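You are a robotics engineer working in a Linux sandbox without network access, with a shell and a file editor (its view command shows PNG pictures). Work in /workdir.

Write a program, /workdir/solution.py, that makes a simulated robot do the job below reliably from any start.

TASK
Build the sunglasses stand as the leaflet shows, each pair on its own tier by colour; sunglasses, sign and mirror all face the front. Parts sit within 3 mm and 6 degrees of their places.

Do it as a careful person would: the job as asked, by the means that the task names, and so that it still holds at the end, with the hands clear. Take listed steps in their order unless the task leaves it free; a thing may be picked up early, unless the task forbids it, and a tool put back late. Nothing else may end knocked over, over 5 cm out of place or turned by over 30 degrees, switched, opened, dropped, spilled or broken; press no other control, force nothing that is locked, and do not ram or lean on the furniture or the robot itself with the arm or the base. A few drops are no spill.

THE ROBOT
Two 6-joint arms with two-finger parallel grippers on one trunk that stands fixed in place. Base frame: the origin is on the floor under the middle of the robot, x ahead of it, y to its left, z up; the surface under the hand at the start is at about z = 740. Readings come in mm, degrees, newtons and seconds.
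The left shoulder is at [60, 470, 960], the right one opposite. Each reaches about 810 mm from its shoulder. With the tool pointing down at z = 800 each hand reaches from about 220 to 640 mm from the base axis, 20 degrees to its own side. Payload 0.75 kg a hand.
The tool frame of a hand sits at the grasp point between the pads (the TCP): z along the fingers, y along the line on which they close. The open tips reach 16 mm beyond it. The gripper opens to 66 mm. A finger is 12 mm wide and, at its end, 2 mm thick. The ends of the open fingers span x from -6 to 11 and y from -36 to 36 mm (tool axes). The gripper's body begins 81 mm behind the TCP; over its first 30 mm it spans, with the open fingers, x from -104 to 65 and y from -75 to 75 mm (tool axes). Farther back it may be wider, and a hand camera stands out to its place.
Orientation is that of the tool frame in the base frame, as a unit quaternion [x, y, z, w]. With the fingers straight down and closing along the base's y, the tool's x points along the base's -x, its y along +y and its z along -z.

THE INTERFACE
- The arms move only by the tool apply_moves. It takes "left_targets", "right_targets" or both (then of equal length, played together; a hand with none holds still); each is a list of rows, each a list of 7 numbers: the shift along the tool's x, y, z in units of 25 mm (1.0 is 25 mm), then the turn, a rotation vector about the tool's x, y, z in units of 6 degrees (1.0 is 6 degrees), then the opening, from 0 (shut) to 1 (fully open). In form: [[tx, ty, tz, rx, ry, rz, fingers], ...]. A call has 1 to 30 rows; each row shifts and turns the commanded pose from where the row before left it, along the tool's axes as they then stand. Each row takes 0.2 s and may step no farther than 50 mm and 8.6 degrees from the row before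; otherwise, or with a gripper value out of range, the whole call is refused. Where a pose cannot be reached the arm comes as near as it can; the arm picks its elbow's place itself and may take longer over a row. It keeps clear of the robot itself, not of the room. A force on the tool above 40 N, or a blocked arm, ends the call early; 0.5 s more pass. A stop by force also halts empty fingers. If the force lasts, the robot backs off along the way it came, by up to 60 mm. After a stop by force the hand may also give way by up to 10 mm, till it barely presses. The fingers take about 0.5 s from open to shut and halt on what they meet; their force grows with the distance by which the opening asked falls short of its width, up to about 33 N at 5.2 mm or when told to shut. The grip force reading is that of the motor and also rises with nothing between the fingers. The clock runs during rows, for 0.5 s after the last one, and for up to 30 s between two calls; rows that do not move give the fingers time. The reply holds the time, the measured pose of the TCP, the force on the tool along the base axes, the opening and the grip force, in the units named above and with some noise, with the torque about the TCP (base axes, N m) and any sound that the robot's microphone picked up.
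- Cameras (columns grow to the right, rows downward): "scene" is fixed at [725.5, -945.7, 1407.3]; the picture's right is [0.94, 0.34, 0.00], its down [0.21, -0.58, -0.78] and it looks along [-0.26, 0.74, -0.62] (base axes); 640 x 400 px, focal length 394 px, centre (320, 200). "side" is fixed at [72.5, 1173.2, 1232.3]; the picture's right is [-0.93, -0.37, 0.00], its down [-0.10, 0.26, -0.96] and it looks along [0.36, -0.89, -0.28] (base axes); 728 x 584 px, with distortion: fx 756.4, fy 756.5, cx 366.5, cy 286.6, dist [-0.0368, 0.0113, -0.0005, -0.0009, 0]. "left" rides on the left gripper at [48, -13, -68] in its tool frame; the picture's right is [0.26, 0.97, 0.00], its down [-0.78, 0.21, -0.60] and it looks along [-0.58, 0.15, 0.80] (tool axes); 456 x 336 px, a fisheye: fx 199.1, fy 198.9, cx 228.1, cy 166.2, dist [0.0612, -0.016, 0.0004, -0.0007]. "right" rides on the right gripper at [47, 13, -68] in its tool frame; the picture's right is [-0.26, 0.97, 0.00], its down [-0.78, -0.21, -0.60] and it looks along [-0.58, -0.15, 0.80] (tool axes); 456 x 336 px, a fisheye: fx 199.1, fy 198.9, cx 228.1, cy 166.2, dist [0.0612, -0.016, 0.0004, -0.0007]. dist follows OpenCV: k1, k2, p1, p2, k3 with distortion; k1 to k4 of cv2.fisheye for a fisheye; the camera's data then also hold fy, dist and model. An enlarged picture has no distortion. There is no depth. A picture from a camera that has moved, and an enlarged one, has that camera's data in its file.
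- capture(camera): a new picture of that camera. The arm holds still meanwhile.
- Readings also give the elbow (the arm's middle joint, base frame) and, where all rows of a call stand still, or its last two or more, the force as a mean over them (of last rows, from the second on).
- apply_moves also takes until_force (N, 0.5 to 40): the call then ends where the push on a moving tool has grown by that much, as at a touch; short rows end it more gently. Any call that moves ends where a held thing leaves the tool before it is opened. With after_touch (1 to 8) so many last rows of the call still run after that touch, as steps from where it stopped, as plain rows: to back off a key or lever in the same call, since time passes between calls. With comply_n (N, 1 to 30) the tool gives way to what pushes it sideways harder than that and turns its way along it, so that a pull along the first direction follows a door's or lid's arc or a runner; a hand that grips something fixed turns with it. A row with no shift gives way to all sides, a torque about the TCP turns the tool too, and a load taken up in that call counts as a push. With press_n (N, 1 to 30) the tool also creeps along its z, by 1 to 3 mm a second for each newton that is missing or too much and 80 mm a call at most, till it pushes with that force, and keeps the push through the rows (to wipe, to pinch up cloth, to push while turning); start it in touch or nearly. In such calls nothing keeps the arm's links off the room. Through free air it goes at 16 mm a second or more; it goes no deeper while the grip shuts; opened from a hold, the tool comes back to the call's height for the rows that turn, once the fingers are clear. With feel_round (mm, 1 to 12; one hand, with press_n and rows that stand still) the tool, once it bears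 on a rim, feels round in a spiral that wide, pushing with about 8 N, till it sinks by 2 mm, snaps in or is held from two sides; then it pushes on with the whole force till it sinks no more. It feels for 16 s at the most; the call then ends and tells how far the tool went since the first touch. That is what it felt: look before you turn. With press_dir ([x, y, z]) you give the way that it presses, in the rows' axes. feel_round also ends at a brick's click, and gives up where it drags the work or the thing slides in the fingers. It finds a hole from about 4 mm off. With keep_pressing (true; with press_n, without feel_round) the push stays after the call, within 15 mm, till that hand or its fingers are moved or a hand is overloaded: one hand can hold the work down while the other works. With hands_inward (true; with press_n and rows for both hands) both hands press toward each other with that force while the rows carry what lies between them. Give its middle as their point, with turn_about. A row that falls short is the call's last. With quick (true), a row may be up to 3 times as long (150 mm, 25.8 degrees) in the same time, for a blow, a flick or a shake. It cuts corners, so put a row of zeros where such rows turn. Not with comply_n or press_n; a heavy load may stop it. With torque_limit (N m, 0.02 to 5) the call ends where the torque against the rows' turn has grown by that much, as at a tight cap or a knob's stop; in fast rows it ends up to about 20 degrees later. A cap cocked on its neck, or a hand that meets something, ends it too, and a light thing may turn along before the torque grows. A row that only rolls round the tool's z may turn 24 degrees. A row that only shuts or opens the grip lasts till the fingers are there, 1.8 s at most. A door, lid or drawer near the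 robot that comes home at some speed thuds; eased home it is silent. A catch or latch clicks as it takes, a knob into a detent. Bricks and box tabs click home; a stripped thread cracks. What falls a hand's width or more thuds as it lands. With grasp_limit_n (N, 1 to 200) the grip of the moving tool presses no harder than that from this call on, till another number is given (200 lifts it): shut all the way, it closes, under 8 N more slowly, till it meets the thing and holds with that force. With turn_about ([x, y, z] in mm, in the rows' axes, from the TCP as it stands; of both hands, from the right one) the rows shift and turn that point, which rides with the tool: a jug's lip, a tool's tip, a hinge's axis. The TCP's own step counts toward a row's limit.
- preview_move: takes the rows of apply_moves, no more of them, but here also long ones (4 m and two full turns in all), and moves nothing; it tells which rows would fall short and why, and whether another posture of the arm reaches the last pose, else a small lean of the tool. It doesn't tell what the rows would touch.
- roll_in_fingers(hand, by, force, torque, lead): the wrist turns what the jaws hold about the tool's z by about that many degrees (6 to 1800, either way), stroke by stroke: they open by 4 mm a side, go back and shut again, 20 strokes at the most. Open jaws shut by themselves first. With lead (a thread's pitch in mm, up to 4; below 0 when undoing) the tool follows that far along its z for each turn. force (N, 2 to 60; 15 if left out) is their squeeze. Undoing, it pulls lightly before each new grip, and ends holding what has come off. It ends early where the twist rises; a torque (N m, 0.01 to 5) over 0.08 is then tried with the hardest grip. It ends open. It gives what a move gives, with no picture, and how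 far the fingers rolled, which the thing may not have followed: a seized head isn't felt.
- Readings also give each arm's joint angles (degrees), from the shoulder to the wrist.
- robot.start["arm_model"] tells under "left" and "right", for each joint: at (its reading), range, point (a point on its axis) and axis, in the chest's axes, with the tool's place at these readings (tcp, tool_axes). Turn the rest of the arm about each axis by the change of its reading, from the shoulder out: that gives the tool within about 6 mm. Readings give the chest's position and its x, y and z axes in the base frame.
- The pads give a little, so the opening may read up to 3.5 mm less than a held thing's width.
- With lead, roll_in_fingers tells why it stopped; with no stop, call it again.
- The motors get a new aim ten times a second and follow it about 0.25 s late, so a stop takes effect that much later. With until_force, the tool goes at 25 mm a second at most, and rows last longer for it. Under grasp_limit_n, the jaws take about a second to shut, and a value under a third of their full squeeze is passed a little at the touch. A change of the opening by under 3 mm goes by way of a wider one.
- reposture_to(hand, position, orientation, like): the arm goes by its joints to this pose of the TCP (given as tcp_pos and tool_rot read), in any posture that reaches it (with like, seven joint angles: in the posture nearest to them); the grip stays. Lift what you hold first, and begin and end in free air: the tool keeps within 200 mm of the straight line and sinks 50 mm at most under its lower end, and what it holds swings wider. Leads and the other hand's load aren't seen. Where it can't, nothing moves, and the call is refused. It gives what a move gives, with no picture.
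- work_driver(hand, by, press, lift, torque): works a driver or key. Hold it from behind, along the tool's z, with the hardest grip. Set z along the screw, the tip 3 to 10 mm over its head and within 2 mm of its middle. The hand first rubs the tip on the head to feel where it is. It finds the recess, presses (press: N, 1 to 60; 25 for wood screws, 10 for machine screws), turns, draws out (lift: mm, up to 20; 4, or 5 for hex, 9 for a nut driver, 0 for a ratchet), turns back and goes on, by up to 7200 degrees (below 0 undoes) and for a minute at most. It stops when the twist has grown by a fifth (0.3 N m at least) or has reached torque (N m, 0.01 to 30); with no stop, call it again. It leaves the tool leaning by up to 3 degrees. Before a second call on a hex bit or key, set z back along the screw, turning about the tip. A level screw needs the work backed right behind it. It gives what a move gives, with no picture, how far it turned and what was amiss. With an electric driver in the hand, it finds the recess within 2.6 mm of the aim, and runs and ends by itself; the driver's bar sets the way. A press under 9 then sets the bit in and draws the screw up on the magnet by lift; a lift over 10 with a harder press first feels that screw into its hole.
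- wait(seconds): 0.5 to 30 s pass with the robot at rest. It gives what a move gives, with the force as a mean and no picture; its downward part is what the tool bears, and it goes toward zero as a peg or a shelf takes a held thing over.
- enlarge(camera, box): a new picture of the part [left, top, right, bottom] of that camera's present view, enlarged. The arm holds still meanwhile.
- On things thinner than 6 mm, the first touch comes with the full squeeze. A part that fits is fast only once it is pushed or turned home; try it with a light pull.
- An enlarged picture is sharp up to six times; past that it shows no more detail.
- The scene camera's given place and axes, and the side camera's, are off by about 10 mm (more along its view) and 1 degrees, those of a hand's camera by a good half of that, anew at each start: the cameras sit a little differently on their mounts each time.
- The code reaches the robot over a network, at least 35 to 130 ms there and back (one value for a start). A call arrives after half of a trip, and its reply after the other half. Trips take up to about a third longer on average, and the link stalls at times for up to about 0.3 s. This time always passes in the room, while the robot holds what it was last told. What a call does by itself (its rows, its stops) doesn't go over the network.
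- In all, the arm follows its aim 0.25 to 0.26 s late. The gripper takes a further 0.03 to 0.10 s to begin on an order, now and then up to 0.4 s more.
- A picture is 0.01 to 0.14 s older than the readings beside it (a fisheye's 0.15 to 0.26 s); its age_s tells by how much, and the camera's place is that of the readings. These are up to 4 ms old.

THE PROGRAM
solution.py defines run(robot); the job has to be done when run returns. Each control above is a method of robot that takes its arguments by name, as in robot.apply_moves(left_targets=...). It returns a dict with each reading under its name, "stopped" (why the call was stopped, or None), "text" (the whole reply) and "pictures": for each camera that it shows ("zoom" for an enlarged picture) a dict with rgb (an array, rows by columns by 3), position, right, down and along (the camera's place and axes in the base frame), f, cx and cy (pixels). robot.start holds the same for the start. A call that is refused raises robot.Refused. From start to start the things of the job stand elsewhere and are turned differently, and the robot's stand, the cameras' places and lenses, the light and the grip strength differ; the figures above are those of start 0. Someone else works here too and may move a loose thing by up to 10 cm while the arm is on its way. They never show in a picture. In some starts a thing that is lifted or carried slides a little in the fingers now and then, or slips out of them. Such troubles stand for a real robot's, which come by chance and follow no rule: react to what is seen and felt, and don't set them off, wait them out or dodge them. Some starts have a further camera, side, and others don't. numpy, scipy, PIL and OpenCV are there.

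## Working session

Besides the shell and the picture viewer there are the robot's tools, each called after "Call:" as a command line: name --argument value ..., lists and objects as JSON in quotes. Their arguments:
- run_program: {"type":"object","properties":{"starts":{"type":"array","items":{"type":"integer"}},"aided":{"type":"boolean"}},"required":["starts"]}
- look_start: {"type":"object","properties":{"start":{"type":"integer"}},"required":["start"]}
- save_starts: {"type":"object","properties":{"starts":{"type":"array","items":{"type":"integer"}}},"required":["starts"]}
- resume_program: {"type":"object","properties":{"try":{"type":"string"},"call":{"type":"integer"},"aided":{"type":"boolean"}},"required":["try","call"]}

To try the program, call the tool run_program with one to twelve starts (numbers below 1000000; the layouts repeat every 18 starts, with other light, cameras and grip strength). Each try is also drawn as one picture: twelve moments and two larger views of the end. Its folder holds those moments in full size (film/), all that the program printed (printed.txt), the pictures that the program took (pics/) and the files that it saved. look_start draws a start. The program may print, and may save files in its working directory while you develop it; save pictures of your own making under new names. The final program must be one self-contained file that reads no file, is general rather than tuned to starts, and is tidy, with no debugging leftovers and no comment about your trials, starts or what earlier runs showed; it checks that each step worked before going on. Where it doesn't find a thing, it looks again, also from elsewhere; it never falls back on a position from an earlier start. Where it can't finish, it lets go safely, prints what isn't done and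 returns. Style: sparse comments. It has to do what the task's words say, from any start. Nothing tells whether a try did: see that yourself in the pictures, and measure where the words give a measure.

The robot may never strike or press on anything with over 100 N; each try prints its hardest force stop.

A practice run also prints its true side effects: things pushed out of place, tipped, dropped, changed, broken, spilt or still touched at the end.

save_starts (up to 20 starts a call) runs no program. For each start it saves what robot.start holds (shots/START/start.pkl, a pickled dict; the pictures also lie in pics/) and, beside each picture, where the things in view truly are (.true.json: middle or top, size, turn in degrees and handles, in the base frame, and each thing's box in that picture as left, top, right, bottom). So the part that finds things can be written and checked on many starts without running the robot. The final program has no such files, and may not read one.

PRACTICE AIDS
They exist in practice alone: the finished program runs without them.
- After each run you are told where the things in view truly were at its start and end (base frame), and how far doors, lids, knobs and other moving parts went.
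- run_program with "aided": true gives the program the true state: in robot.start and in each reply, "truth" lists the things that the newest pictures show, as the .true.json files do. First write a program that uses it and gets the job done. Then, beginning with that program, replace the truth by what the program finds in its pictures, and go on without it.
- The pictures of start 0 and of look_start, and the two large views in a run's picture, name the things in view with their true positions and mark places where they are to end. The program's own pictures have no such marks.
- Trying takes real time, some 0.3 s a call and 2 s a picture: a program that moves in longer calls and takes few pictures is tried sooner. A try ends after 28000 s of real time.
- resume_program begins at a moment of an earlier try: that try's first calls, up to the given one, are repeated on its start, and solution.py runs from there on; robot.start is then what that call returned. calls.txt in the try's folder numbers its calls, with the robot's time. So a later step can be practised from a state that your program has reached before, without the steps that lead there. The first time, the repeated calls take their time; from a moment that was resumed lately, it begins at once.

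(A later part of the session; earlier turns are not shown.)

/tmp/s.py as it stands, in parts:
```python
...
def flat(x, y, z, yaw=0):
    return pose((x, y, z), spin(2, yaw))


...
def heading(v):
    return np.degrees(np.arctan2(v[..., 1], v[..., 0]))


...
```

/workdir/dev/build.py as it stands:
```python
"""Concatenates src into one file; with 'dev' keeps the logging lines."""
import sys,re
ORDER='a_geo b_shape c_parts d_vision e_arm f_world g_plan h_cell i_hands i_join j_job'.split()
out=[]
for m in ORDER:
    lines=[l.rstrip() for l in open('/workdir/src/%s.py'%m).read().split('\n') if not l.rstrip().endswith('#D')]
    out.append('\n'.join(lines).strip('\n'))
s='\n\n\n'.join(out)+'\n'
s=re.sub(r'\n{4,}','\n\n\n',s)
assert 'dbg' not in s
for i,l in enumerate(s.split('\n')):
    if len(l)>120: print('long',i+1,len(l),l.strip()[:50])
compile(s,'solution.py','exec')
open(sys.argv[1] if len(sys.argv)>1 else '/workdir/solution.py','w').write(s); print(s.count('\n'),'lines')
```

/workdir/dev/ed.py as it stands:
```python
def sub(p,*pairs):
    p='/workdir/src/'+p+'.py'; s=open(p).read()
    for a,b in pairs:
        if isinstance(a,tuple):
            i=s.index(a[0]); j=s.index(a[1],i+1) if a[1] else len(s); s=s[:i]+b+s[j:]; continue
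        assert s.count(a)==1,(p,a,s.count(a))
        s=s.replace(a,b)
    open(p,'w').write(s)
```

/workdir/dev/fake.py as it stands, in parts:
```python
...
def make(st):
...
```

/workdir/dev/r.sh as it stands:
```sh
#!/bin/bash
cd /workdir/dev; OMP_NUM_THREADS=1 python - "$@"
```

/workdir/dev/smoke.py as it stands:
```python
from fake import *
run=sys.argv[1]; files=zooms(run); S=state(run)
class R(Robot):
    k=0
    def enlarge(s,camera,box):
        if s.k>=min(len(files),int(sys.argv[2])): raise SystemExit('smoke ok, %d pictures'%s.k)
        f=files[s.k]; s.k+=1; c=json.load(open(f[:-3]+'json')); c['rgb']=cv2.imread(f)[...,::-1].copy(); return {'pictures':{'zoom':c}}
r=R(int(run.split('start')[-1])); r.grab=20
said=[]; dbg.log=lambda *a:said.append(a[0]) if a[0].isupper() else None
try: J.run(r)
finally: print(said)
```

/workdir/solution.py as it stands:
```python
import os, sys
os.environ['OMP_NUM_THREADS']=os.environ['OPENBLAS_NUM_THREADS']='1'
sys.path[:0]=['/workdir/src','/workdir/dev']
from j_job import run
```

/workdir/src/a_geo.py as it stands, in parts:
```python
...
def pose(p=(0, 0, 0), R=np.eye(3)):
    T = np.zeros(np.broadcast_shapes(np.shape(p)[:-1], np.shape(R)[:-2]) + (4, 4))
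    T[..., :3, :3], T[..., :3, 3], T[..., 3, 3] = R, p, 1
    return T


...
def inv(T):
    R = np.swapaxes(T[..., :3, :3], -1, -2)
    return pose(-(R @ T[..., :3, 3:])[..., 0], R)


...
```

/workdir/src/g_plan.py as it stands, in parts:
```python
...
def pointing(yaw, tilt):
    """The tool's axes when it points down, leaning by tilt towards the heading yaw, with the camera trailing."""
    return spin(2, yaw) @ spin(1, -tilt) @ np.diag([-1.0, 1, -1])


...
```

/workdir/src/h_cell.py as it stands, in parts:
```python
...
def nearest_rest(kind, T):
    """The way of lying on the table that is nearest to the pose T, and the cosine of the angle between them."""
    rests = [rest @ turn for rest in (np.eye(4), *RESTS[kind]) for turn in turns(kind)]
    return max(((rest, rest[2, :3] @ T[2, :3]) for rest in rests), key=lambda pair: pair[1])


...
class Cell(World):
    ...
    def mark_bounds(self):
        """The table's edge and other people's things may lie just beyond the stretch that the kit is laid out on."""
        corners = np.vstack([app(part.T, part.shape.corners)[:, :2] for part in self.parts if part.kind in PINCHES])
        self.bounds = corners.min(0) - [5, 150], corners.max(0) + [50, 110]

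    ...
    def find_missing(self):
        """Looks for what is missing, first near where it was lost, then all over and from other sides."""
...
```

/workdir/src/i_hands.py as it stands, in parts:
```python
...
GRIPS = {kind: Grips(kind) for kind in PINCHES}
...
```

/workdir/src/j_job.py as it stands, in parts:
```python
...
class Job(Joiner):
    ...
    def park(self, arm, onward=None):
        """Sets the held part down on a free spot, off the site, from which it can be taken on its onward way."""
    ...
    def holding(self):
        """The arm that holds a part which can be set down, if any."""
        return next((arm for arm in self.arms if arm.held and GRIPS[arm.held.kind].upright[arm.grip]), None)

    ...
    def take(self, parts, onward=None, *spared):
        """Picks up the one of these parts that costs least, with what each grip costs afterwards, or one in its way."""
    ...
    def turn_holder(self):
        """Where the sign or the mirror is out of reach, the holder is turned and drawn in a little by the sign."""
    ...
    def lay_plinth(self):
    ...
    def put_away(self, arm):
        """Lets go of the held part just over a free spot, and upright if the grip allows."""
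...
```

```bash
cd /workdir/dev; python - <<'EOF'
from ed import sub
sub('j_job', ('''        if not any(arm.held for arm in self.arms):
            self.take(parts)
        if arm := self.holding():
            return self.park(arm)
        self.put_away(next(arm for arm in self.arms if arm.held))
        self.find_missing()
''','''        arm = self.holding() or self.take(parts)
        if arm is self.holding():
            return self.park(arm)
        self.put_away(arm)
        self.find_missing()
'''),
('''        part.failed.clear()
''','''        part.failed.clear()
        return self.arms[a]
'''),
('''        level = inv(part.T)[:3, :3] if GRIPS[part.kind].upright[arm.grip] else pointing(0, 0)
''','''        rest, _ = nearest_rest(part.kind, pose(R=pointing(0, 0)) @ part.T)
        level = inv(part.T if GRIPS[part.kind].upright[arm.grip] else part.T @ inv(rest))[:3, :3]
'''))
EOF
sed -n '/def put_away/,/def look_again/p' ../src/j_job.py; grep -n "def pose" -A8 ../src/a_geo.py; cd ..; grep -n "STOP\|TROUBLE" -B4 runs/043_start253/log.txt | cut -c1-260 | head -50;  grep -n "TROUBLE" -B5 runs/043_start251/log.txt | cut -c1-200
```

```text
    def put_away(self, arm):
        """Lets go of the held part just over a free spot, and upright if the grip allows."""
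        part, obstacles = arm.held, self.obstacles(more=self.reserved())
        rest, _ = nearest_rest(part.kind, pose(R=pointing(0, 0)) @ part.T)
        level = inv(part.T if GRIPS[part.kind].upright[arm.grip] else part.T @ inv(rest))[:3, :3]
        T = pose(RNG.uniform((300, -660, TABLE), (640, 500, TABLE), (2000, 3)),
                 spin(2, RNG.uniform(0, 360, 2000)) @ level)
        lowest = app(T[0], self.hand(arm)[:, :3])[:, 2] - self.hand(arm)[:, 3]
        T = raised(T, TABLE - lowest.min() + (8 if part.unseen else 4))
        q, ease = reachable(arm, raised(T, np.array([[0], [60]])))
        T, q = T[ease.min(0) > 8], q[0, ease.min(0) > 8]
        ground = app(T @ part.T, part.shape.edges[::len(part.shape.edges) // 60, :3]) * [1, 1, 0] + (TABLE + 5) * Z
        room = np.min([obstacles.distance(ground, table=False), self.within(ground),
                       obstacles.clearance(arm, q, self.hand(arm), False)], 0)
        T = T[(0.02 * norm((T - arm.tool())[:, :2, 3], axis=1) - room).argmin()]
        dbg.log("PUTAWAY", part.kind, (T @ part.T)[:3, 3], room.max())  #D
        self.travel(arm, arm.joints(raised(T, 60)))
        self.reach(arm, T, 0.3)
        self.forget(part)
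        arm.jaws(min(arm.width + 30, OPEN))
        self.lift(arm, 80)

    def look_again(self, arm):
45:def pose(p=(0, 0, 0), R=np.eye(3)):
46-    T = np.zeros(np.broadcast_shapes(np.shape(p)[:-1], np.shape(R)[:-2]) + (4, 4))
47-    T[..., :3, :3], T[..., :3, 3], T[..., 3, 3] = R, p, 1
48-    return T
49-
50-
51-def flat(x, y, z, yaw=0):
52-    return pose((x, y, z), spin(2, yaw))
53-
57- 119 L21 r beam[0.53 0.43 0.97 n500 s1.8] beam[0.67 0.50 0.94 n221 s1.0] plinth[0.85 0.68 0.99 n291 s0.6]
58- 120   at grip [-0.2  0.9 -0.3]
59- 121   width 46.8 48
60- 123   REPLY stopped in row 6 (right hand): the held thing left the tool; the commanded pose is now the measured one | right joints allow a turn about the tool's z of: [220.0, -130.0] stopped in row 6 (right hand): the held thing left the tool; the commande
61: 123 STOP stopped in row 6 (right hand): the held thing left the tool; the commanded pose is now the measured one []
62: 123 TROUBLE the right arm was stopped 
--
85- 200 SITE [348. -80.] -67.7503320945755 396.633453219528
86- 201 GRASP beam right 138 [ 360.3 -181.5  746.9] tilt 1.0 skew 0 at [ 0.   0.  19.5]
87- 206 L32 r !beam[0.28 0.18 0.78 n458 s3.2] beam[0.66 0.59 0.99 n240 s0.8] post[0.87 0.57 0.98 n49 s0.4] post[0.86 0.64 0.98 n50 s0.7]
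88- 206   forget beam [ 360.3 -181.5  746.9]
89: 206 TROUBLE the beam is not where it was 
--
566- 924   width 37.5 37.7
567- 927 L160 r cap[0.72 0.54 0.99 n146 s0.4]
568- 927   held [ 1.5  0.  -0.1  0.3 -0.3 -0. ]
569- 928   REPLY stopped in row 8 (right hand): the held thing left the tool; the commanded pose is now the measured one | right joints allow a turn about the tool's z of: [90.0, -250.0] heard: thud stopped in row 8 (right hand): the held thing left the tool; 
570: 928 STOP stopped in row 8 (right hand): the held thing left the tool; the commanded pose is now the measured one []
571: 928 TROUBLE the right arm was stopped on its way 
179- 317 L57 r beam[0.57 0.41 0.94 n307 s2.2]
180- 320 L58 r !beam[0.05 0.07 0.22 n319 s1.5]
181- 320   forget beam [ 358.2 -267.8  740. ]
182- 320   found 
183- 320   tried beam[ 385. -298.][0.51 0.36 0.84] beam[ 394. -301.][0.43 0.26 0.81] beam[ 338. -279.][0.33 0.24 0.58] beam[ 380. -308.][0.33 0.24 0.88] beam[ 389. -286.][0.35 0.34 0.86] beam[ 414. -3
184: 320 TROUBLE the beam has gone 
```

```bash
cd /workdir; sed -n '24,60p' dev/fake.py | cut -c1-240; OMP_NUM_THREADS=1 dev/r.sh <<'EOF' 2>&1 | grep -v "carry\|at grip\|width\|held\|lay\|home\|try\|tenon\|RESULT" | head -30
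from fake import *
j=make(7)
p=min([p for p in j.parts if p.kind=='grooved bar'],key=lambda p:J.norm(p.T[:2,3]-[505,-247]))
p.T=J.flat(*p.T[:2,3],740,J.heading(p.T[:3,0]))@J.RESTS['grooved bar'][0]
j.mark_bounds()
j.turn_holder(); j.lay_plinth()
print(j.note)
EOF
```

```text
POOL=None
def make(st):
    W=Fake(Robot(st)); W.n=0; W.note=[]
    for t in truth(st):
        k=NAME.get(t['name'],t['name'])
        if 'sungl' in k: k={762:'yellow',761:'teal',763:'pink'}[round(t['centre'][2])]+' sunglasses'
        W.add(k,flat(*t['centre'][:2],TABLE,t['yaw']),on_table(1,1))
    for k,T in EXTRA[st%18].items(): W.add(k,T,on_table(1,1))
    if st>=100:
        r=np.random.default_rng(st); global POOL
        POOL=POOL or [make(i) for i in range(18)]
        mid=lambda V:np.mean([p.T[1,3] for p in V.parts if p.kind in('holder','leaflet') or 'sungl' in p.kind])
        y0=mid(W); edge=290 if st%18 in(6,16) else 245; old={p:p.T for p in W.parts}
        for _ in range(200):
            done=[p for p in W.parts if p.kind=='leaflet']; ok=True
            order=[W.the(k) for k in('holder','yellow sunglasses','teal sunglasses','pink sunglasses','plinth')]+[p for k in('beam','temple bar','grooved bar','cap','post') for p in W.parts if p.kind==k]
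            for p in order:
                for n in range(60):
                    V=POOL[r.integers(18)]; q=r.choice([q for q in V.parts if q.kind==p.kind])
                    yaw=heading(q.T[:3,0])+r.normal()*6
                    if p.kind in('grooved bar','cap','post') or p.kind in('beam','temple bar') and abs(yaw%180-90)>20: yaw=r.uniform(0,360)
                    if p.kind=='plinth': yaw+=90*r.integers(4)
                    T=flat(q.T[0,3]+r.normal()*12,q.T[1,3]+y0-mid(V)+r.normal()*15,TABLE,yaw); pts=app(T,p.shape.edges[::3,:3])
                    reach=min(norm((T[:3,3]-a.shoulder)[:2]) for a in W.arms)
                    if J.Obstacles([(d.shape,d.T) for d in done]).distance(pts[None],table=False)[0]>(14 if 'sungl' in p.kind else 19) and pts[:,0].min()>edge and T[0,3]<765 and reach<(720 if p.kind in('grooved bar','temple bar') else 700):
                else: ok=False; break
            if ok: break
        for k in J.SLOTS: W.the(k).T=W.the('holder').T@inv(old[W.the('holder')])@old[W.the(k)]
        for a in W.arms: a.cal[OFFSET]=r.normal(size=6)*[1,.8,1,2,1.2,2]
    elif st>=18:
        r=np.random.default_rng(st); M=pose((r.uniform(-10,10),r.uniform(-30,30),0))@about([450,0,0],r.uniform(-4,4))
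        for p in W.parts: p.T=M@p.T
        for a in W.arms: a.cal[OFFSET]=r.normal(size=6)*[1,.8,1,2,1.2,2]
        for p in r.permutation([p for p in W.parts if p.kind not in('leaflet','holder','sign','mirror') and 'sungl' not in p.kind]):
            for _ in range(3):
                T=p.T@flat(0,0,0,r.uniform(0,360) if p.kind!='plinth' else 90*r.integers(4)+r.uniform(-10,10)); pts=app(T,p.shape.edges[::5,:3])
                if W.obstacles(p).distance(pts[None],table=False)[0]>12 and pts[:,0].min()>245: p.T=T; break
HOLDER inf 15.422238871420332 -20.0 [-6.15 -6.17]
GRASP sign left 21 [612.26 267.81 757.99] tilt 9.0 skew 0 at [ 0.  0. 19.]
SITE [ 498. -182.] 0.0 787.0185746121991
GRASP beam right 31 [ 372. -220.  740.] tilt 0.0 skew 0 at [0.  0.  7.5]
PARK beam [ 346.17 -591.46] 11 -7.0 -543.0
GRASP post right 83 [ 518. -110.  740.] tilt -9.0 skew 0 at [ 0.  0. 40.]
PARK post [ 332.67 -211.27] 10 31.0 -194.0
GRASP grooved bar right 52 [ 680. -246.  740.] tilt 36.0 skew 0 at [0. 0. 9.]
PARK grooved bar [ 625.87 -621.62] 16 89.0 -587.0
GRASP grooved bar right 776 [ 511.55 -247.57  752.  ] tilt 0.0 skew 0 at [30.   8.   7.5]
PUTAWAY grooved bar [ 573.27 -345.8   756.  ] 33.26438903808594
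  forget grooved bar [ 573.27 -345.8   756.  ]
GRASP plinth right 67 [631. -99. 740.] tilt -54.0 skew 0 at [ 0. 26. 62.]
SITE [ 498. -182.] 1.784618464044029e-13 562.1100124327846
['siL9', '(beR0)', '(poR-9)', '(gbR36)', 'gbR180', 'plR-54']
```

```bash
cd /workdir/dev; export OMP_NUM_THREADS=1; (python fake.py "[16]" | cut -c1-100 &) ; python smoke.py 037_start220 25 2>&1 | tail -2; sleep 15; cd ..; python dev/build.py /tmp/s.py; tail -1 solution.py
```

```text
16 cpu 35 robot 1087 picks 25 [360. -20.]   (teL0) (poR0) plR27 siL36 PASS siR-27 beR0 tbR18 gbR36 y
['MOUNT', 'MOUNT', 'IDENTIFY']
smoke ok, 25 pictures
2573 lines
from j_job import run
```

Call:
run_program --starts '[259,260,261,262,263,264,265,266,267,268,269,270]'

```text
start 259: the program ran to its end; ended at 1465 s after 990 calls; force stops 0; side effects: none; picture: runs/044_start259/film.png
truly, at the start (base frame, mm): stand plinth middle [631.0, -99.0, 777.0], turned 0.0 degrees; tier beam middle [372.0, -220.0, 752.0], turned 117.0 degrees; grooved bar middle [505.0, -247.0, 747.0], turned -95.0 degrees; temple bar middle [474.0, -511.0, 748.0], turned -86.0 degrees; show sunglasses middle [316.0, 268.0, 762.0], turned -91.0 degrees; stand post middle [386.0, -18.0, 786.0], turned -110.0 degrees; tier beam middle [373.0, -322.0, 752.0], turned -91.0 degrees; grooved bar middle [680.0, -246.0, 747.0], turned 167.0 degrees; temple bar middle [545.0, -482.0, 748.0], turned -84.0 degrees; show sunglasses middle [290.0, 37.0, 761.0], turned -95.0 degrees; stand post middle [315.0, -115.0, 786.0], turned -159.0 degrees; tier beam middle [371.0, -382.0, 752.0], turned -100.0 degrees; grooved bar middle [732.0, -401.0, 747.0], turned 123.0 degrees; temple bar middle [593.0, -470.0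, 748.0], turned -90.0 degrees; show sunglasses middle [441.0, 94.0, 763.0], turned -78.0 degrees; stand post middle [518.0, -110.0, 786.0], turned -57.0 degrees
truly, at the end (base frame, mm): stand plinth middle [497.0, -181.0, 777.0], turned 0.0 degrees; tier beam middle [374.0, -604.0, 752.0], turned -134.0 degrees; grooved bar middle [496.0, -220.0, 795.0], turned 0.0 degrees; temple bar middle [496.0, -91.0, 796.0], turned 0.0 degrees; show sunglasses middle [331.0, 324.0, 762.0], turned -70.0 degrees; stand post middle [386.0, -18.0, 786.0], turned -110.0 degrees; tier beam middle [373.0, -322.0, 752.0], turned -91.0 degrees; grooved bar middle [622.0, -629.0, 747.0], turned -164.0 degrees; temple bar middle [545.0, -482.0, 748.0], turned -84.0 degrees; show sunglasses middle [290.0, 37.0, 761.0], turned -95.0 degrees; stand post middle [315.0, -115.0, 786.0], turned -159.0 degrees; tier beam middle [496.0, -155.0, 788.0], turned 180.0 degrees; grooved bar middle [732.0, -401.0, 747.0], turned 123.0 degrees; temple bar middle [593.0, -470.0, 748.0], turned -90.0 degrees; show sunglasses middle [441.0, 94.0, 763.0], turned -78.0 degrees; stand post middle [328.0, -213.0, 786.0], turned -119.0 degrees
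Setback: no way to bring the yellow sunglasses
Setback: no way to bring the yellow sunglasses
Setback: no way to bring the yellow sunglasses
Setback: no way to bring the yellow sunglasses
Setback: no way to bring the yellow sunglasses
Setback: no way to bring the yellow sunglasses
Setback: no way to bring the yellow sunglasses
Setback: no way to bring the yellow sunglasses
Setback: no way to bring the yellow sunglasses
Not done: no way to bring the yellow sunglasses. Still to fit: yellow sunglasses, post, beam, temple bar, grooved bar, teal sunglasses, post, beam, temple bar, grooved bar, pink sunglasses, post, cap, mirror.

start 260: the program ran to its end; ended at 1115 s after 682 calls; force stops 0; side effects: none; picture: runs/044_start260/film.png
truly, at the start (base frame, mm): stand plinth middle [494.0, -95.0, 777.0], turned -176.0 degrees; tier beam middle [362.0, -255.0, 752.0], turned -90.0 degrees; grooved bar middle [319.0, -543.0, 747.0], turned 175.0 degrees; temple bar middle [453.0, -523.0, 748.0], turned 86.0 degrees; show sunglasses middle [334.0, 280.0, 762.0], turned -87.0 degrees; stand post middle [525.0, 82.0, 786.0], turned 18.0 degrees; tier beam middle [343.0, -309.0, 752.0], turned 92.0 degrees; grooved bar middle [339.0, -169.0, 747.0], turned -8.0 degrees; temple bar middle [551.0, -475.0, 748.0], turned -120.0 degrees; show sunglasses middle [290.0, 56.0, 761.0], turned -80.0 degrees; stand post middle [356.0, 51.0, 786.0], turned -37.0 degrees; tier beam middle [367.0, -373.0, 752.0], turned -84.0 degrees; grooved bar middle [648.0, -117.0, 747.0], turned 142.0 degrees; temple bar middle [719.0, -310.0, 748.0], turned 79.0 degrees; show sunglasses middle [482.0, 100.0, 763.0], turned -86.0 degrees; stand post middle [315.0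, -448.0, 786.0], turned -160.0 degrees
truly, at the end (base frame, mm): stand plinth middle [328.0, -111.0, 777.0], turned -177.0 degrees; tier beam middle [330.0, -136.0, 944.0], turned -178.0 degrees; grooved bar middle [328.0, -71.0, 873.0], turned -177.0 degrees; temple bar middle [332.0, -201.0, 874.0], turned -178.0 degrees; show sunglasses middle [326.0, -72.0, 820.0], turned -177.0 degrees; stand post middle [330.0, -136.0, 1002.0], turned 3.0 degrees; tier beam middle [330.0, -136.0, 866.0], turned -178.0 degrees; grooved bar middle [326.0, -72.0, 795.0], turned -177.0 degrees; temple bar middle [332.0, -201.0, 796.0], turned -177.0 degrees; show sunglasses middle [328.0, -72.0, 897.0], turned -177.0 degrees; stand post middle [330.0, -136.0, 924.0], turned 3.0 degrees; tier beam middle [329.0, -136.0, 788.0], turned 3.0 degrees; grooved bar middle [327.0, -71.0, 951.0], turned 3.0 degrees; temple bar middle [333.0, -200.0, 952.0], turned 2.0 degrees; show sunglasses middle [327.0, -72.0, 977.0], turned -177.0 degrees; stand post middle [330.0, -136.0, 846.0], turned -177.0 degrees
Setback: the grooved bar is not where it was
Setback: the temple bar does not show in the hand

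start 261: the program ran to its end; ended at 1147 s after 708 calls; force stops 0; side effects: none; picture: runs/044_start261/film.png
truly, at the start (base frame, mm): stand plinth middle [577.0, 121.0, 777.0], turned -5.0 degrees; tier beam middle [353.0, -58.0, 752.0], turned -92.0 degrees; grooved bar middle [432.0, 80.0, 747.0], turned 1.0 degrees; temple bar middle [433.0, -279.0, 748.0], turned 123.0 degrees; show sunglasses middle [298.0, 454.0, 762.0], turned -87.0 degrees; stand post middle [404.0, 168.0, 786.0], turned -15.0 degrees; tier beam middle [366.0, -119.0, 752.0], turned -93.0 degrees; grooved bar middle [535.0, -68.0, 747.0], turned -57.0 degrees; temple bar middle [538.0, -395.0, 748.0], turned -2.0 degrees; show sunglasses middle [289.0, 288.0, 761.0], turned -101.0 degrees; stand post middle [607.0, 331.0, 786.0], turned 134.0 degrees; tier beam middle [362.0, -171.0, 752.0], turned -90.0 degrees; grooved bar middle [619.0, -71.0, 747.0], turned 90.0 degrees; temple bar middle [698.0, -133.0, 748.0], turned -114.0 degrees; show sunglasses middle [444.0, 289.0, 763.0], turned -89.0 degrees; stand post middle [318.0, 22.0, 786.0], turned -161.0 degrees
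truly, at the end (base frame, mm): stand plinth middle [578.0, 121.0, 777.0], turned -5.0 degrees; tier beam middle [580.0, 146.0, 788.0], turned -5.0 degrees; grooved bar middle [575.0, 82.0, 795.0], turned -5.0 degrees; temple bar middle [585.0, 211.0, 796.0], turned 175.0 degrees; show sunglasses middle [576.0, 81.0, 820.0], turned -5.0 degrees; stand post middle [580.0, 146.0, 846.0], turned 175.0 degrees; tier beam middle [580.0, 146.0, 866.0], turned -5.0 degrees; grooved bar middle [574.0, 81.0, 873.0], turned -5.0 degrees; temple bar middle [586.0, 211.0, 874.0], turned -4.0 degrees; show sunglasses middle [575.0, 81.0, 897.0], turned -5.0 degrees; stand post middle [580.0, 146.0, 924.0], turned 174.0 degrees; tier beam middle [580.0, 146.0, 944.0], turned -5.0 degrees; grooved bar middle [574.0, 82.0, 951.0], turned 175.0 degrees; temple bar middle [586.0, 211.0, 952.0], turned -5.0 degrees; show sunglasses middle [575.0, 82.0, 977.0], turned -5.0 degrees; stand post middle [580.0, 146.0, 1002.0], turned -5.0 degrees

start 262: the program ran to its end; ended at 1249 s after 755 calls; force stops 1, the hardest at 40 N; side effects: none; picture: runs/044_start262/film.png
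truly, at the start (base frame, mm): stand plinth middle [446.0, -86.0, 777.0], turned 87.0 degrees; tier beam middle [322.0, -506.0, 752.0], turned 133.0 degrees; grooved bar middle [617.0, 12.0, 747.0], turned -88.0 degrees; temple bar middle [449.0, -490.0, 748.0], turned -79.0 degrees; show sunglasses middle [459.0, 312.0, 762.0], turned -119.0 degrees; stand post middle [519.0, 113.0, 786.0], turned 148.0 degrees; tier beam middle [354.0, -302.0, 752.0], turned -93.0 degrees; grooved bar middle [378.0, -217.0, 747.0], turned -151.0 degrees; temple bar middle [522.0, -430.0, 748.0], turned -99.0 degrees; show sunglasses middle [307.0, 133.0, 761.0], turned -98.0 degrees; stand post middle [609.0, -156.0, 786.0], turned 87.0 degrees; tier beam middle [344.0, -360.0, 752.0], turned -82.0 degrees; grooved bar middle [535.0, -242.0, 747.0], turned 57.0 degrees; temple bar middle [733.0, -438.0, 748.0], turned 72.0 degrees; show sunglasses middle [446.0, 115.0, 763.0], turned -98.0 degrees; stand post middle [300.0, -138.0, 786.0], turned -74.0 degrees
truly, at the end (base frame, mm): stand plinth middle [446.0, -86.0, 777.0], turned 87.0 degrees; tier beam middle [419.0, -84.0, 944.0], turned -93.0 degrees; grooved bar middle [484.0, -88.0, 951.0], turned -93.0 degrees; temple bar middle [355.0, -81.0, 796.0], turned -91.0 degrees; show sunglasses middle [485.0, -89.0, 820.0], turned 87.0 degrees; stand post middle [419.0, -84.0, 1002.0], turned 87.0 degrees; tier beam middle [420.0, -85.0, 866.0], turned -94.0 degrees; grooved bar middle [485.0, -89.0, 873.0], turned -94.0 degrees; temple bar middle [356.0, -80.0, 874.0], turned -93.0 degrees; show sunglasses middle [485.0, -89.0, 897.0], turned 86.0 degrees; stand post middle [420.0, -85.0, 924.0], turned 87.0 degrees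; tier beam middle [420.0, -85.0, 788.0], turned 87.0 degrees; grooved bar middle [485.0, -89.0, 795.0], turned 87.0 degrees; temple bar middle [355.0, -80.0, 952.0], turned 87.0 degrees; show sunglasses middle [483.0, -88.0, 977.0], turned 87.0 degrees; stand post middle [420.0, -85.0, 846.0], turned -93.0 degrees
Setback: the grooved bar has slid in the fingers
Setback: the left arm was stopped on its way
Setback: the fingers missed the mirror

start 263: the program ran to its end; ended at 1048 s after 651 calls; force stops 0; side effects: none; picture: runs/044_start263/film.png
truly, at the start (base frame, mm): stand plinth middle [499.0, 5.0, 777.0], turned -5.0 degrees; tier beam middle [347.0, -132.0, 752.0], turned 95.0 degrees; grooved bar middle [507.0, -197.0, 747.0], turned -83.0 degrees; temple bar middle [666.0, -130.0, 748.0], turned 54.0 degrees; show sunglasses middle [358.0, 385.0, 762.0], turned -103.0 degrees; stand post middle [352.0, 82.0, 786.0], turned 33.0 degrees; tier beam middle [371.0, -212.0, 752.0], turned -90.0 degrees; grooved bar middle [740.0, -292.0, 747.0], turned -159.0 degrees; temple bar middle [533.0, -406.0, 748.0], turned -98.0 degrees; show sunglasses middle [344.0, 205.0, 761.0], turned -109.0 degrees; stand post middle [382.0, 14.0, 786.0], turned -33.0 degrees; tier beam middle [357.0, -265.0, 752.0], turned -92.0 degrees; grooved bar middle [329.0, -371.0, 747.0], turned 29.0 degrees; temple bar middle [750.0, -377.0, 748.0], turned -3.0 degrees; show sunglasses middle [499.0, 196.0, 763.0], turned -90.0 degrees; stand post middle [284.0, 45.0, 786.0], turned -11.0 degrees
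truly, at the end (base frame, mm): stand plinth middle [333.0, 32.0, 777.0], turned -6.0 degrees; tier beam middle [336.0, 58.0, 788.0], turned -7.0 degrees; grooved bar middle [328.0, -6.0, 795.0], turned -6.0 degrees; temple bar middle [343.0, 123.0, 874.0], turned 173.0 degrees; show sunglasses middle [329.0, -6.0, 820.0], turned -6.0 degrees; stand post middle [336.0, 58.0, 846.0], turned 174.0 degrees; tier beam middle [336.0, 58.0, 866.0], turned 174.0 degrees; grooved bar middle [329.0, -5.0, 951.0], turned 174.0 degrees; temple bar middle [344.0, 123.0, 796.0], turned 174.0 degrees; show sunglasses middle [329.0, -6.0, 897.0], turned -6.0 degrees; stand post middle [336.0, 59.0, 924.0], turned -6.0 degrees; tier beam middle [336.0, 59.0, 944.0], turned 174.0 degrees; grooved bar middle [329.0, -7.0, 873.0], turned 174.0 degrees; temple bar middle [344.0, 124.0, 952.0], turned 174.0 degrees; show sunglasses middle [329.0, -4.0, 977.0], turned -7.0 degrees; stand post middle [336.0, 59.0, 1002.0], turned -7.0 degrees

start 264: the program ran to its end; ended at 1033 s after 626 calls; force stops 0; side effects: none; picture: runs/044_start264/film.png
truly, at the start (base frame, mm): stand plinth middle [438.0, 26.0, 777.0], turned 86.0 degrees; tier beam middle [400.0, -105.0, 752.0], turned -109.0 degrees; grooved bar middle [557.0, -194.0, 747.0], turned 118.0 degrees; temple bar middle [485.0, -370.0, 748.0], turned -90.0 degrees; show sunglasses middle [299.0, 370.0, 762.0], turned -118.0 degrees; stand post middle [393.0, 344.0, 786.0], turned 103.0 degrees; tier beam middle [364.0, -203.0, 752.0], turned -80.0 degrees; grooved bar middle [689.0, -271.0, 747.0], turned -149.0 degrees; temple bar middle [549.0, -370.0, 748.0], turned -88.0 degrees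; show sunglasses middle [303.0, 149.0, 761.0], turned -83.0 degrees; stand post middle [578.0, -76.0, 786.0], turned -132.0 degrees; tier beam middle [343.0, -377.0, 752.0], turned 168.0 degrees; grooved bar middle [600.0, 65.0, 747.0], turned 46.0 degrees; temple bar middle [657.0, -406.0, 748.0], turned -45.0 degrees; show sunglasses middle [449.0, 186.0, 763.0], turned -90.0 degrees; stand post middle [281.0, -66.0, 786.0], turned 25.0 degrees
truly, at the end (base frame, mm): stand plinth middle [351.0, 55.0, 777.0], turned 87.0 degrees; tier beam middle [326.0, 57.0, 866.0], turned 86.0 degrees; grooved bar middle [390.0, 53.0, 795.0], turned 87.0 degrees; temple bar middle [261.0, 62.0, 874.0], turned -94.0 degrees; show sunglasses middle [388.0, 53.0, 820.0], turned 87.0 degrees; stand post middle [325.0, 57.0, 846.0], turned 87.0 degrees; tier beam middle [325.0, 56.0, 788.0], turned -93.0 degrees; grooved bar middle [390.0, 52.0, 873.0], turned -92.0 degrees; temple bar middle [260.0, 60.0, 796.0], turned 87.0 degrees; show sunglasses middle [388.0, 51.0, 897.0], turned 88.0 degrees; stand post middle [326.0, 57.0, 1002.0], turned -93.0 degrees; tier beam middle [325.0, 58.0, 944.0], turned 87.0 degrees; grooved bar middle [390.0, 54.0, 951.0], turned -93.0 degrees; temple bar middle [260.0, 61.0, 952.0], turned 87.0 degrees; show sunglasses middle [390.0, 54.0, 977.0], turned 87.0 degrees; stand post middle [326.0, 57.0, 924.0], turned 87.0 degrees
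Setback: the post has slid in the fingers

start 265: the program ran to its end; ended at 1064 s after 621 calls; force stops 0; side effects: none; picture: runs/044_start265/film.png
truly, at the start (base frame, mm): stand plinth middle [494.0, -28.0, 777.0], turned -2.0 degrees; tier beam middle [362.0, -163.0, 752.0], turned -86.0 degrees; grooved bar middle [688.0, -167.0, 747.0], turned -4.0 degrees; temple bar middle [469.0, -372.0, 748.0], turned -81.0 degrees; show sunglasses middle [359.0, 380.0, 762.0], turned -94.0 degrees; stand post middle [348.0, 187.0, 786.0], turned -98.0 degrees; tier beam middle [358.0, -234.0, 752.0], turned -86.0 degrees; grooved bar middle [412.0, -381.0, 747.0], turned -86.0 degrees; temple bar middle [543.0, -406.0, 748.0], turned -89.0 degrees; show sunglasses middle [281.0, 193.0, 761.0], turned -102.0 degrees; stand post middle [637.0, -60.0, 786.0], turned 47.0 degrees; tier beam middle [324.0, -364.0, 752.0], turned 151.0 degrees; grooved bar middle [518.0, -210.0, 747.0], turned -97.0 degrees; temple bar middle [710.0, -345.0, 748.0], turned 177.0 degrees; show sunglasses middle [460.0, 150.0, 763.0], turned -81.0 degrees; stand post middle [337.0, 1.0, 786.0], turned 174.0 degrees
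truly, at the end (base frame, mm): stand plinth middle [336.0, -33.0, 777.0], turned -6.0 degrees; tier beam middle [339.0, -6.0, 944.0], turned 175.0 degrees; grooved bar middle [333.0, -70.0, 951.0], turned -6.0 degrees; temple bar middle [345.0, 59.0, 874.0], turned 175.0 degrees; show sunglasses middle [333.0, -71.0, 820.0], turned -6.0 degrees; stand post middle [339.0, -6.0, 924.0], turned 174.0 degrees; tier beam middle [338.0, -7.0, 788.0], turned -6.0 degrees; grooved bar middle [333.0, -70.0, 873.0], turned -6.0 degrees; temple bar middle [345.0, 58.0, 796.0], turned 174.0 degrees; show sunglasses middle [332.0, -71.0, 897.0], turned -6.0 degrees; stand post middle [339.0, -6.0, 1002.0], turned -6.0 degrees; tier beam middle [339.0, -6.0, 866.0], turned 174.0 degrees; grooved bar middle [332.0, -71.0, 795.0], turned 174.0 degrees; temple bar middle [345.0, 59.0, 952.0], turned 175.0 degrees; show sunglasses middle [333.0, -70.0, 977.0], turned -6.0 degrees; stand post middle [339.0, -6.0, 846.0], turned -6.0 degrees

start 266: the program ran to its end; ended at 923 s after 575 calls; force stops 0; side effects: none; picture: runs/044_start266/film.png
truly, at the start (base frame, mm): stand plinth middle [432.0, -35.0, 777.0], turned -100.0 degrees; tier beam middle [346.0, -163.0, 752.0], turned -89.0 degrees; grooved bar middle [608.0, -142.0, 747.0], turned 155.0 degrees; temple bar middle [490.0, -351.0, 748.0], turned -96.0 degrees; show sunglasses middle [323.0, 400.0, 762.0], turned -104.0 degrees; stand post middle [289.0, 28.0, 786.0], turned 11.0 degrees; tier beam middle [388.0, -223.0, 752.0], turned -88.0 degrees; grooved bar middle [660.0, -223.0, 747.0], turned 178.0 degrees; temple bar middle [544.0, -389.0, 748.0], turned -93.0 degrees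; show sunglasses middle [291.0, 219.0, 761.0], turned -115.0 degrees; stand post middle [397.0, 157.0, 786.0], turned -44.0 degrees; tier beam middle [321.0, -335.0, 752.0], turned -25.0 degrees; grooved bar middle [722.0, -434.0, 747.0], turned -105.0 degrees; temple bar middle [613.0, -386.0, 748.0], turned -99.0 degrees; show sunglasses middle [499.0, 191.0, 763.0], turned -114.0 degrees; stand post middle [602.0, -53.0, 786.0], turned -6.0 degrees
truly, at the end (base frame, mm): stand plinth middle [432.0, -35.0, 777.0], turned -101.0 degrees; tier beam middle [458.0, -39.0, 866.0], turned -102.0 degrees; grooved bar middle [394.0, -28.0, 795.0], turned -101.0 degrees; temple bar middle [521.0, -52.0, 952.0], turned -101.0 degrees; show sunglasses middle [395.0, -29.0, 820.0], turned -101.0 degrees; stand post middle [457.0, -39.0, 1002.0], turned 79.0 degrees; tier beam middle [458.0, -39.0, 788.0], turned -100.0 degrees; grooved bar middle [394.0, -26.0, 873.0], turned -101.0 degrees; temple bar middle [521.0, -52.0, 874.0], turned -102.0 degrees; show sunglasses middle [393.0, -26.0, 897.0], turned -100.0 degrees; stand post middle [458.0, -39.0, 924.0], turned 79.0 degrees; tier beam middle [458.0, -39.0, 944.0], turned -101.0 degrees; grooved bar middle [394.0, -26.0, 951.0], turned -100.0 degrees; temple bar middle [522.0, -50.0, 796.0], turned -100.0 degrees; show sunglasses middle [395.0, -27.0, 977.0], turned -100.0 degrees; stand post middle [457.0, -39.0, 846.0], turned 79.0 degrees

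start 267: the program ran to its end; ended at 1100 s after 699 calls; force stops 0; side effects: none; picture: runs/044_start267/film.png
truly, at the start (base frame, mm): stand plinth middle [611.0, -65.0, 777.0], turned -93.0 degrees; tier beam middle [372.0, -266.0, 752.0], turned -93.0 degrees; grooved bar middle [425.0, -529.0, 747.0], turned 103.0 degrees; temple bar middle [607.0, -468.0, 748.0], turned -81.0 degrees; show sunglasses middle [302.0, 249.0, 762.0], turned -66.0 degrees; stand post middle [423.0, 63.0, 786.0], turned 99.0 degrees; tier beam middle [359.0, -171.0, 752.0], turned 65.0 degrees; grooved bar middle [707.0, -465.0, 747.0], turned -126.0 degrees; temple bar middle [677.0, -318.0, 748.0], turned 1.0 degrees; show sunglasses middle [332.0, 66.0, 761.0], turned -75.0 degrees; stand post middle [478.0, -54.0, 786.0], turned -124.0 degrees; tier beam middle [398.0, -317.0, 752.0], turned -90.0 degrees; grooved bar middle [690.0, -220.0, 747.0], turned 32.0 degrees; temple bar middle [522.0, -339.0, 748.0], turned -88.0 degrees; show sunglasses middle [488.0, 62.0, 763.0], turned -84.0 degrees; stand post middle [543.0, 95.0, 786.0], turned -166.0 degrees
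truly, at the end (base frame, mm): stand plinth middle [347.0, 22.0, 777.0], turned -98.0 degrees; tier beam middle [373.0, 18.0, 866.0], turned 82.0 degrees; grooved bar middle [309.0, 29.0, 795.0], turned 82.0 degrees; temple bar middle [437.0, 9.0, 796.0], turned -99.0 degrees; show sunglasses middle [308.0, 29.0, 820.0], turned -98.0 degrees; stand post middle [372.0, 19.0, 924.0], turned -98.0 degrees; tier beam middle [373.0, 19.0, 788.0], turned 81.0 degrees; grooved bar middle [308.0, 28.0, 951.0], turned -98.0 degrees; temple bar middle [436.0, 8.0, 952.0], turned 81.0 degrees; show sunglasses middle [308.0, 26.0, 897.0], turned -98.0 degrees; stand post middle [372.0, 18.0, 846.0], turned 82.0 degrees; tier beam middle [372.0, 18.0, 944.0], turned 81.0 degrees; grooved bar middle [309.0, 27.0, 873.0], turned 82.0 degrees; temple bar middle [437.0, 9.0, 874.0], turned 82.0 degrees; show sunglasses middle [308.0, 28.0, 977.0], turned -98.0 degrees; stand post middle [372.0, 19.0, 1002.0], turned -98.0 degrees
Setback: the plinth has gone
Setback: the post has slid in the fingers
Setback: the post does not show in the hand

start 268: the program ran to its end; ended at 1131 s after 700 calls; force stops 0; side effects: none; picture: runs/044_start268/film.png
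truly, at the start (base frame, mm): stand plinth middle [522.0, -60.0, 777.0], turned 6.0 degrees; tier beam middle [403.0, -201.0, 752.0], turned -79.0 degrees; grooved bar middle [536.0, -265.0, 747.0], turned -92.0 degrees; temple bar middle [503.0, -469.0, 748.0], turned -96.0 degrees; show sunglasses middle [350.0, 336.0, 762.0], turned -89.0 degrees; stand post middle [471.0, 125.0, 786.0], turned 88.0 degrees; tier beam middle [416.0, -272.0, 752.0], turned -90.0 degrees; grooved bar middle [659.0, -118.0, 747.0], turned 45.0 degrees; temple bar middle [591.0, -487.0, 748.0], turned 78.0 degrees; show sunglasses middle [344.0, 86.0, 761.0], turned -66.0 degrees; stand post middle [592.0, -247.0, 786.0], turned -75.0 degrees; tier beam middle [416.0, -348.0, 752.0], turned -90.0 degrees; grooved bar middle [696.0, -281.0, 747.0], turned 134.0 degrees; temple bar middle [750.0, -461.0, 748.0], turned -135.0 degrees; show sunglasses middle [535.0, 155.0, 763.0], turned -106.0 degrees; stand post middle [389.0, -57.0, 786.0], turned -131.0 degrees
truly, at the end (base frame, mm): stand plinth middle [359.0, -17.0, 777.0], turned 4.0 degrees; tier beam middle [358.0, 10.0, 944.0], turned -175.0 degrees; grooved bar middle [362.0, -55.0, 795.0], turned -176.0 degrees; temple bar middle [353.0, 75.0, 796.0], turned -176.0 degrees; show sunglasses middle [363.0, -55.0, 820.0], turned 5.0 degrees; stand post middle [357.0, 10.0, 1002.0], turned -176.0 degrees; tier beam middle [357.0, 10.0, 866.0], turned 5.0 degrees; grooved bar middle [363.0, -55.0, 873.0], turned 4.0 degrees; temple bar middle [352.0, 74.0, 874.0], turned 6.0 degrees; show sunglasses middle [362.0, -55.0, 897.0], turned 4.0 degrees; stand post middle [358.0, 10.0, 924.0], turned 5.0 degrees; tier beam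 middle [358.0, 10.0, 788.0], turned 4.0 degrees; grooved bar middle [363.0, -54.0, 951.0], turned 4.0 degrees; temple bar middle [352.0, 75.0, 952.0], turned -175.0 degrees; show sunglasses middle [362.0, -55.0, 977.0], turned 5.0 degrees; stand post middle [358.0, 10.0, 846.0], turned -176.0 degrees
Setback: the pink sunglasses is not where it was
Setback: the stand is not where it was

start 269: the program ran to its end; ended at 976 s after 631 calls; force stops 0; side effects: none; picture: runs/044_start269/film.png
truly, at the start (base frame, mm): stand plinth middle [435.0, -120.0, 777.0], turned -89.0 degrees; tier beam middle [339.0, -250.0, 752.0], turned 69.0 degrees; grooved bar middle [587.0, -379.0, 747.0], turned -8.0 degrees; temple bar middle [612.0, -534.0, 748.0], turned -76.0 degrees; show sunglasses middle [350.0, 282.0, 762.0], turned -128.0 degrees; stand post middle [463.0, -272.0, 786.0], turned -157.0 degrees; tier beam middle [322.0, -379.0, 752.0], turned 59.0 degrees; grooved bar middle [625.0, -72.0, 747.0], turned 108.0 degrees; temple bar middle [689.0, -247.0, 748.0], turned 106.0 degrees; show sunglasses middle [304.0, 90.0, 761.0], turned -92.0 degrees; stand post middle [407.0, -14.0, 786.0], turned 93.0 degrees; tier beam middle [412.0, -543.0, 752.0], turned -14.0 degrees; grooved bar middle [585.0, -259.0, 747.0], turned -58.0 degrees; temple bar middle [506.0, -525.0, 748.0], turned 87.0 degrees; show sunglasses middle [500.0, 53.0, 763.0], turned -64.0 degrees; stand post middle [376.0, 57.0, 786.0], turned -95.0 degrees
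truly, at the end (base frame, mm): stand plinth middle [434.0, -119.0, 777.0], turned -89.0 degrees; tier beam middle [459.0, -119.0, 944.0], turned -90.0 degrees; grooved bar middle [396.0, -119.0, 873.0], turned 90.0 degrees; temple bar middle [525.0, -119.0, 874.0], turned 90.0 degrees; show sunglasses middle [396.0, -119.0, 820.0], turned -88.0 degrees; stand post middle [460.0, -119.0, 846.0], turned 90.0 degrees; tier beam middle [460.0, -119.0, 866.0], turned 90.0 degrees; grooved bar middle [395.0, -118.0, 795.0], turned 91.0 degrees; temple bar middle [524.0, -119.0, 952.0], turned 90.0 degrees; show sunglasses middle [395.0, -118.0, 897.0], turned -90.0 degrees; stand post middle [460.0, -119.0, 924.0], turned -90.0 degrees; tier beam middle [460.0, -119.0, 788.0], turned -90.0 degrees; grooved bar middle [395.0, -118.0, 951.0], turned 90.0 degrees; temple bar middle [525.0, -119.0, 796.0], turned 90.0 degrees; show sunglasses middle [395.0, -118.0, 977.0], turned -90.0 degrees; stand post middle [459.0, -119.0, 1002.0], turned -90.0 degrees
Setback: the grooved bar has slid in the fingers
Setback: the beam has gone
Setback: the temple bar has slid in the fingers

start 270: the program ran to its end; ended at 1059 s after 674 calls; force stops 0; side effects: none; picture: runs/044_start270/film.png
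truly, at the start (base frame, mm): stand plinth middle [432.0, -114.0, 777.0], turned 70.0 degrees; tier beam middle [685.0, -315.0, 752.0], turned -149.0 degrees; grooved bar middle [727.0, -490.0, 747.0], turned -98.0 degrees; temple bar middle [511.0, -484.0, 748.0], turned -90.0 degrees; show sunglasses middle [337.0, 263.0, 762.0], turned -73.0 degrees; stand post middle [311.0, -253.0, 786.0], turned 85.0 degrees; tier beam middle [334.0, -310.0, 752.0], turned -89.0 degrees; grooved bar middle [480.0, -278.0, 747.0], turned 46.0 degrees; temple bar middle [555.0, -509.0, 748.0], turned 90.0 degrees; show sunglasses middle [348.0, 71.0, 761.0], turned -99.0 degrees; stand post middle [287.0, -41.0, 786.0], turned -117.0 degrees; tier beam middle [299.0, -452.0, 752.0], turned 156.0 degrees; grooved bar middle [678.0, -131.0, 747.0], turned 77.0 degrees; temple bar middle [623.0, -507.0, 748.0], turned -94.0 degrees; show sunglasses middle [490.0, 115.0, 763.0], turned -97.0 degrees; stand post middle [586.0, -17.0, 786.0], turned 136.0 degrees
truly, at the end (base frame, mm): stand plinth middle [345.0, -31.0, 777.0], turned 69.0 degrees; tier beam middle [322.0, -21.0, 944.0], turned -111.0 degrees; grooved bar middle [382.0, -44.0, 951.0], turned -112.0 degrees; temple bar middle [262.0, 2.0, 952.0], turned -111.0 degrees; show sunglasses middle [381.0, -45.0, 820.0], turned 69.0 degrees; stand post middle [322.0, -21.0, 924.0], turned 69.0 degrees; tier beam middle [322.0, -21.0, 866.0], turned -111.0 degrees; grooved bar middle [381.0, -45.0, 795.0], turned -111.0 degrees; temple bar middle [261.0, 2.0, 874.0], turned -110.0 degrees; show sunglasses middle [383.0, -45.0, 897.0], turned 69.0 degrees; stand post middle [321.0, -22.0, 846.0], turned -111.0 degrees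; tier beam middle [321.0, -21.0, 788.0], turned 69.0 degrees; grooved bar middle [383.0, -45.0, 873.0], turned 69.0 degrees; temple bar middle [260.0, 2.0, 796.0], turned -111.0 degrees; show sunglasses middle [382.0, -45.0, 977.0], turned 68.0 degrees; stand post middle [322.0, -21.0, 1002.0], turned 69.0 degrees
Setback: the cap has gone
```

```bash
cd /workdir; grep "GRASP\|PARK\|PASS\|SITE\|TROUBLE\|IDENT\|CHECKPOINT.*yel\|BLOCK" runs/044_start259/log.txt | cut -c1-170 | head -42; echo; grep -n "STOP\|TROUBLE" -B7 -A3 runs/044_start262/log.txt | cut -c1-250 | sed -n '14,70p'
```

```text
 121 GRASP sign left 21 [611.2 266.1 757.9] tilt 9.0 skew 0 at [ 0.  0. 19.]
 164 SITE [ 498. -182.] -0.6853916407921841 763.4720749440403
 165 GRASP grooved bar right 122 [ 504.  -249.7  740. ] tilt 0.0 skew 0 at [0. 0. 9.]
 179 PARK grooved bar [ 574.3 -334.3] 11 188.0 -319.0
 187 GRASP beam right 31 [ 371.  -222.2  740. ] tilt -0.0 skew 0 at [0.  0.  7.5]
 200 PARK beam [ 371.8 -608.1] 12 29.0 -543.0
 210 GRASP post right 83 [ 518.1 -112.   740. ] tilt -9.0 skew 0 at [ 0.  0. 40.]
 221 PARK post [ 328.7 -215.1] 10 27.0 -193.0
 230 GRASP grooved bar right 132 [ 679.5 -250.   740. ] tilt 36.0 skew 0 at [0. 0. 9.]
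 241 PARK grooved bar [ 620.4 -632.4] 16 89.0 -605.0
 254 GRASP plinth right 67 [ 632.  -102.6  739.9] tilt -54.0 skew 0 at [ 0. 26. 62.]
 274 SITE [ 496.8 -184.2] -0.4014354265547491 565.6632696864036
 277 GRASP sign left 104 [611.6 267.6 758. ] tilt 36.0 skew 0 at [31.  0. 17.]
 293 PASS sign left 27 gap 20.0 [ 316.2   11.8 1051.6] at [ 0.  0. 19.]
 340 GRASP beam right 31 [ 369.6 -384.1  740. ] tilt 0.0 skew 0 at [0.  0.  7.5]
 366 GRASP temple bar right 40 [ 472.2 -513.8  740.1] tilt 0.0 skew 0 at [0.  0.  7.5]
 394 GRASP grooved bar right 122 [ 575.5 -333.1  740. ] tilt -0.0 skew 0 at [0. 0. 9.]
 426 CHECKPOINT 261 yellow sunglasses
 426 GRASP yellow sunglasses left 27 [318.5 269.6 740.1] tilt 0.0 skew 0 at [ 3.5  0.  29.5]
 439 PARK yellow sunglasses [310.9 278.9] 154 25.0 363.0
 447 GRASP yellow sunglasses left 82 [313.6 276.5 740. ] tilt 0.0 skew 0 at [ 3.5  0.  29.5]
 459 PARK yellow sunglasses [332.8 290.3] 154 50.0 370.0
 468 GRASP yellow sunglasses left 27 [333.5 290.5 740. ] tilt 0.0 skew 0 at [ 3.5  0.  29.5]
 479 PARK yellow sunglasses [332.4 302.3] 154 8.0 444.0
 489 GRASP yellow sunglasses left 192 [334.7 300.  740. ] tilt 0.0 skew 0 at [-3.5  0.  29.5]
 500 PARK yellow sunglasses [335.9 312.7] 154 6.0 446.0
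 506 GRASP yellow sunglasses left 27 [337.2 312.2 740. ] tilt 0.0 skew 0 at [ 3.5  0.  29.5]
 518 PARK yellow sunglasses [339.2 322.1] 154 46.0 393.0
 527 TROUBLE no way to bring the yellow sunglasses 
 529 CHECKPOINT 342 yellow sunglasses
 529 GRASP yellow sunglasses left 195 [340.6 320.7 740. ] tilt 9.0 skew 0 at [-3.5  0.  29.5]
 544 PARK yellow sunglasses [326.  330.1] 154 37.0 401.0
 553 GRASP yellow sunglasses left 85 [328.1 329.1 740. ] tilt 9.0 skew 0 at [ 3.5  0.  29.5]
 562 PARK yellow sunglasses [308.3 331.4] 154 4.0 400.0
 570 GRASP yellow sunglasses left 30 [308.8 331.  740. ] tilt 9.0 skew 0 at [ 3.5  0.  29.5]
 581 PARK yellow sunglasses [309.9 333.3] 154 2.0 449.0
 589 GRASP yellow sunglasses left 33 [311.8 331.7 740. ] tilt 18.0 skew 0 at [ 3.5  0.  29.5]
 598 PARK yellow sunglasses [309.6 320.2] 154 28.0 398.0
 606 GRASP yellow sunglasses left 27 [310.6 319.6 740. ] tilt -0.0 skew 0 at [ 3.5  0.  29.5]
 615 PARK yellow sunglasses [329.7 308.8] 154 24.0 427.0
 624 TROUBLE no way to bring the yellow sunglasses 
 626 CHECKPOINT 422 yellow sunglasses

447- 744   at grip [-0.2 -0.8  1.5]
448- 745   at grip [-0.6 -0.3  0.2]
449- 749   width 25.3 24
450- 752   REPLY stopped in row 5 (left hand): the force on the tool passed its limit at 40 N (the readings are from after the stop) (hand on the other arm); the commanded pose is now the measured one | left joints allow a turn about the tool's z of:
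451: 752 STOP stopped in row 5 (left hand): the force on the tool passed its limit at 40 N (the readings are from after the stop) (hand on the other arm); the commanded pose is now the measured one []
452: 752 TROUBLE the left arm was stopped on its way 
453- 753 CHECKPOINT 503 grooved bar
454- 761 L129 r gbar[0.60 0.57 0.88 n395 s1.7] beam[0.41 0.33 0.98 n188 s1.0] !post[0.00 0.00 0.00 n0 s0.0] tbar[0.77 0.65 0.93 n114 s0.9] teal[0.59 0.57 0.82 n285 s0.7] gbar[0.46 0.43 0.63 n91 s0.5] !beam[0.00 0.00 0.00 n0 s0.0]
455- 763   carry   [11.4 17.1  7.1  1.2 -1.5  0.9] [-7.  -5.4 -1.8]
--
607-1059 L167 r mirror[0.85 0.63 0.94 n73 s0.5] tbar[0.54 0.47 0.96 n84 s0.4] tbar[0.48 0.42 0.96 n76 s0.3] holder[0.31 0.26 0.88 n97 s0.6]
608-1062 L168 r mirror[0.81 0.63 0.92 n72 s1.0] tbar[0.52 0.49 0.96 n62 s0.4] tbar[0.35 0.35 0.93 n47 s0.2] teal[0.63 0.48 0.56 n210 s0.6] yellow[0.65 0.44 0.54 n163 s0.5] tbar[0.55 0.49 0.93 n39 s1.3] holder[0.30 0.37 0.89 n45 s0.4]
609-1064   at grip [-4.3  2.5  3.3]
610-1065   at grip [-4.3  2.2  3.2]
611-1066   at grip [-2.3  1.5  1.5]
612-1066   at grip [-2.1  1.3  1.3]
613-1067   width 0.0 36.0
614:1069 TROUBLE the fingers missed the mirror 
615-1070 CHECKPOINT 687 mirror
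616-1071 PASS mirror left 162 gap 27.0 [ 358.8 -116.6 1141. ] at [38.  0. 22.]
617-1076 L169 l mirror[0.85 0.50 0.95 n46 s0.3]
```

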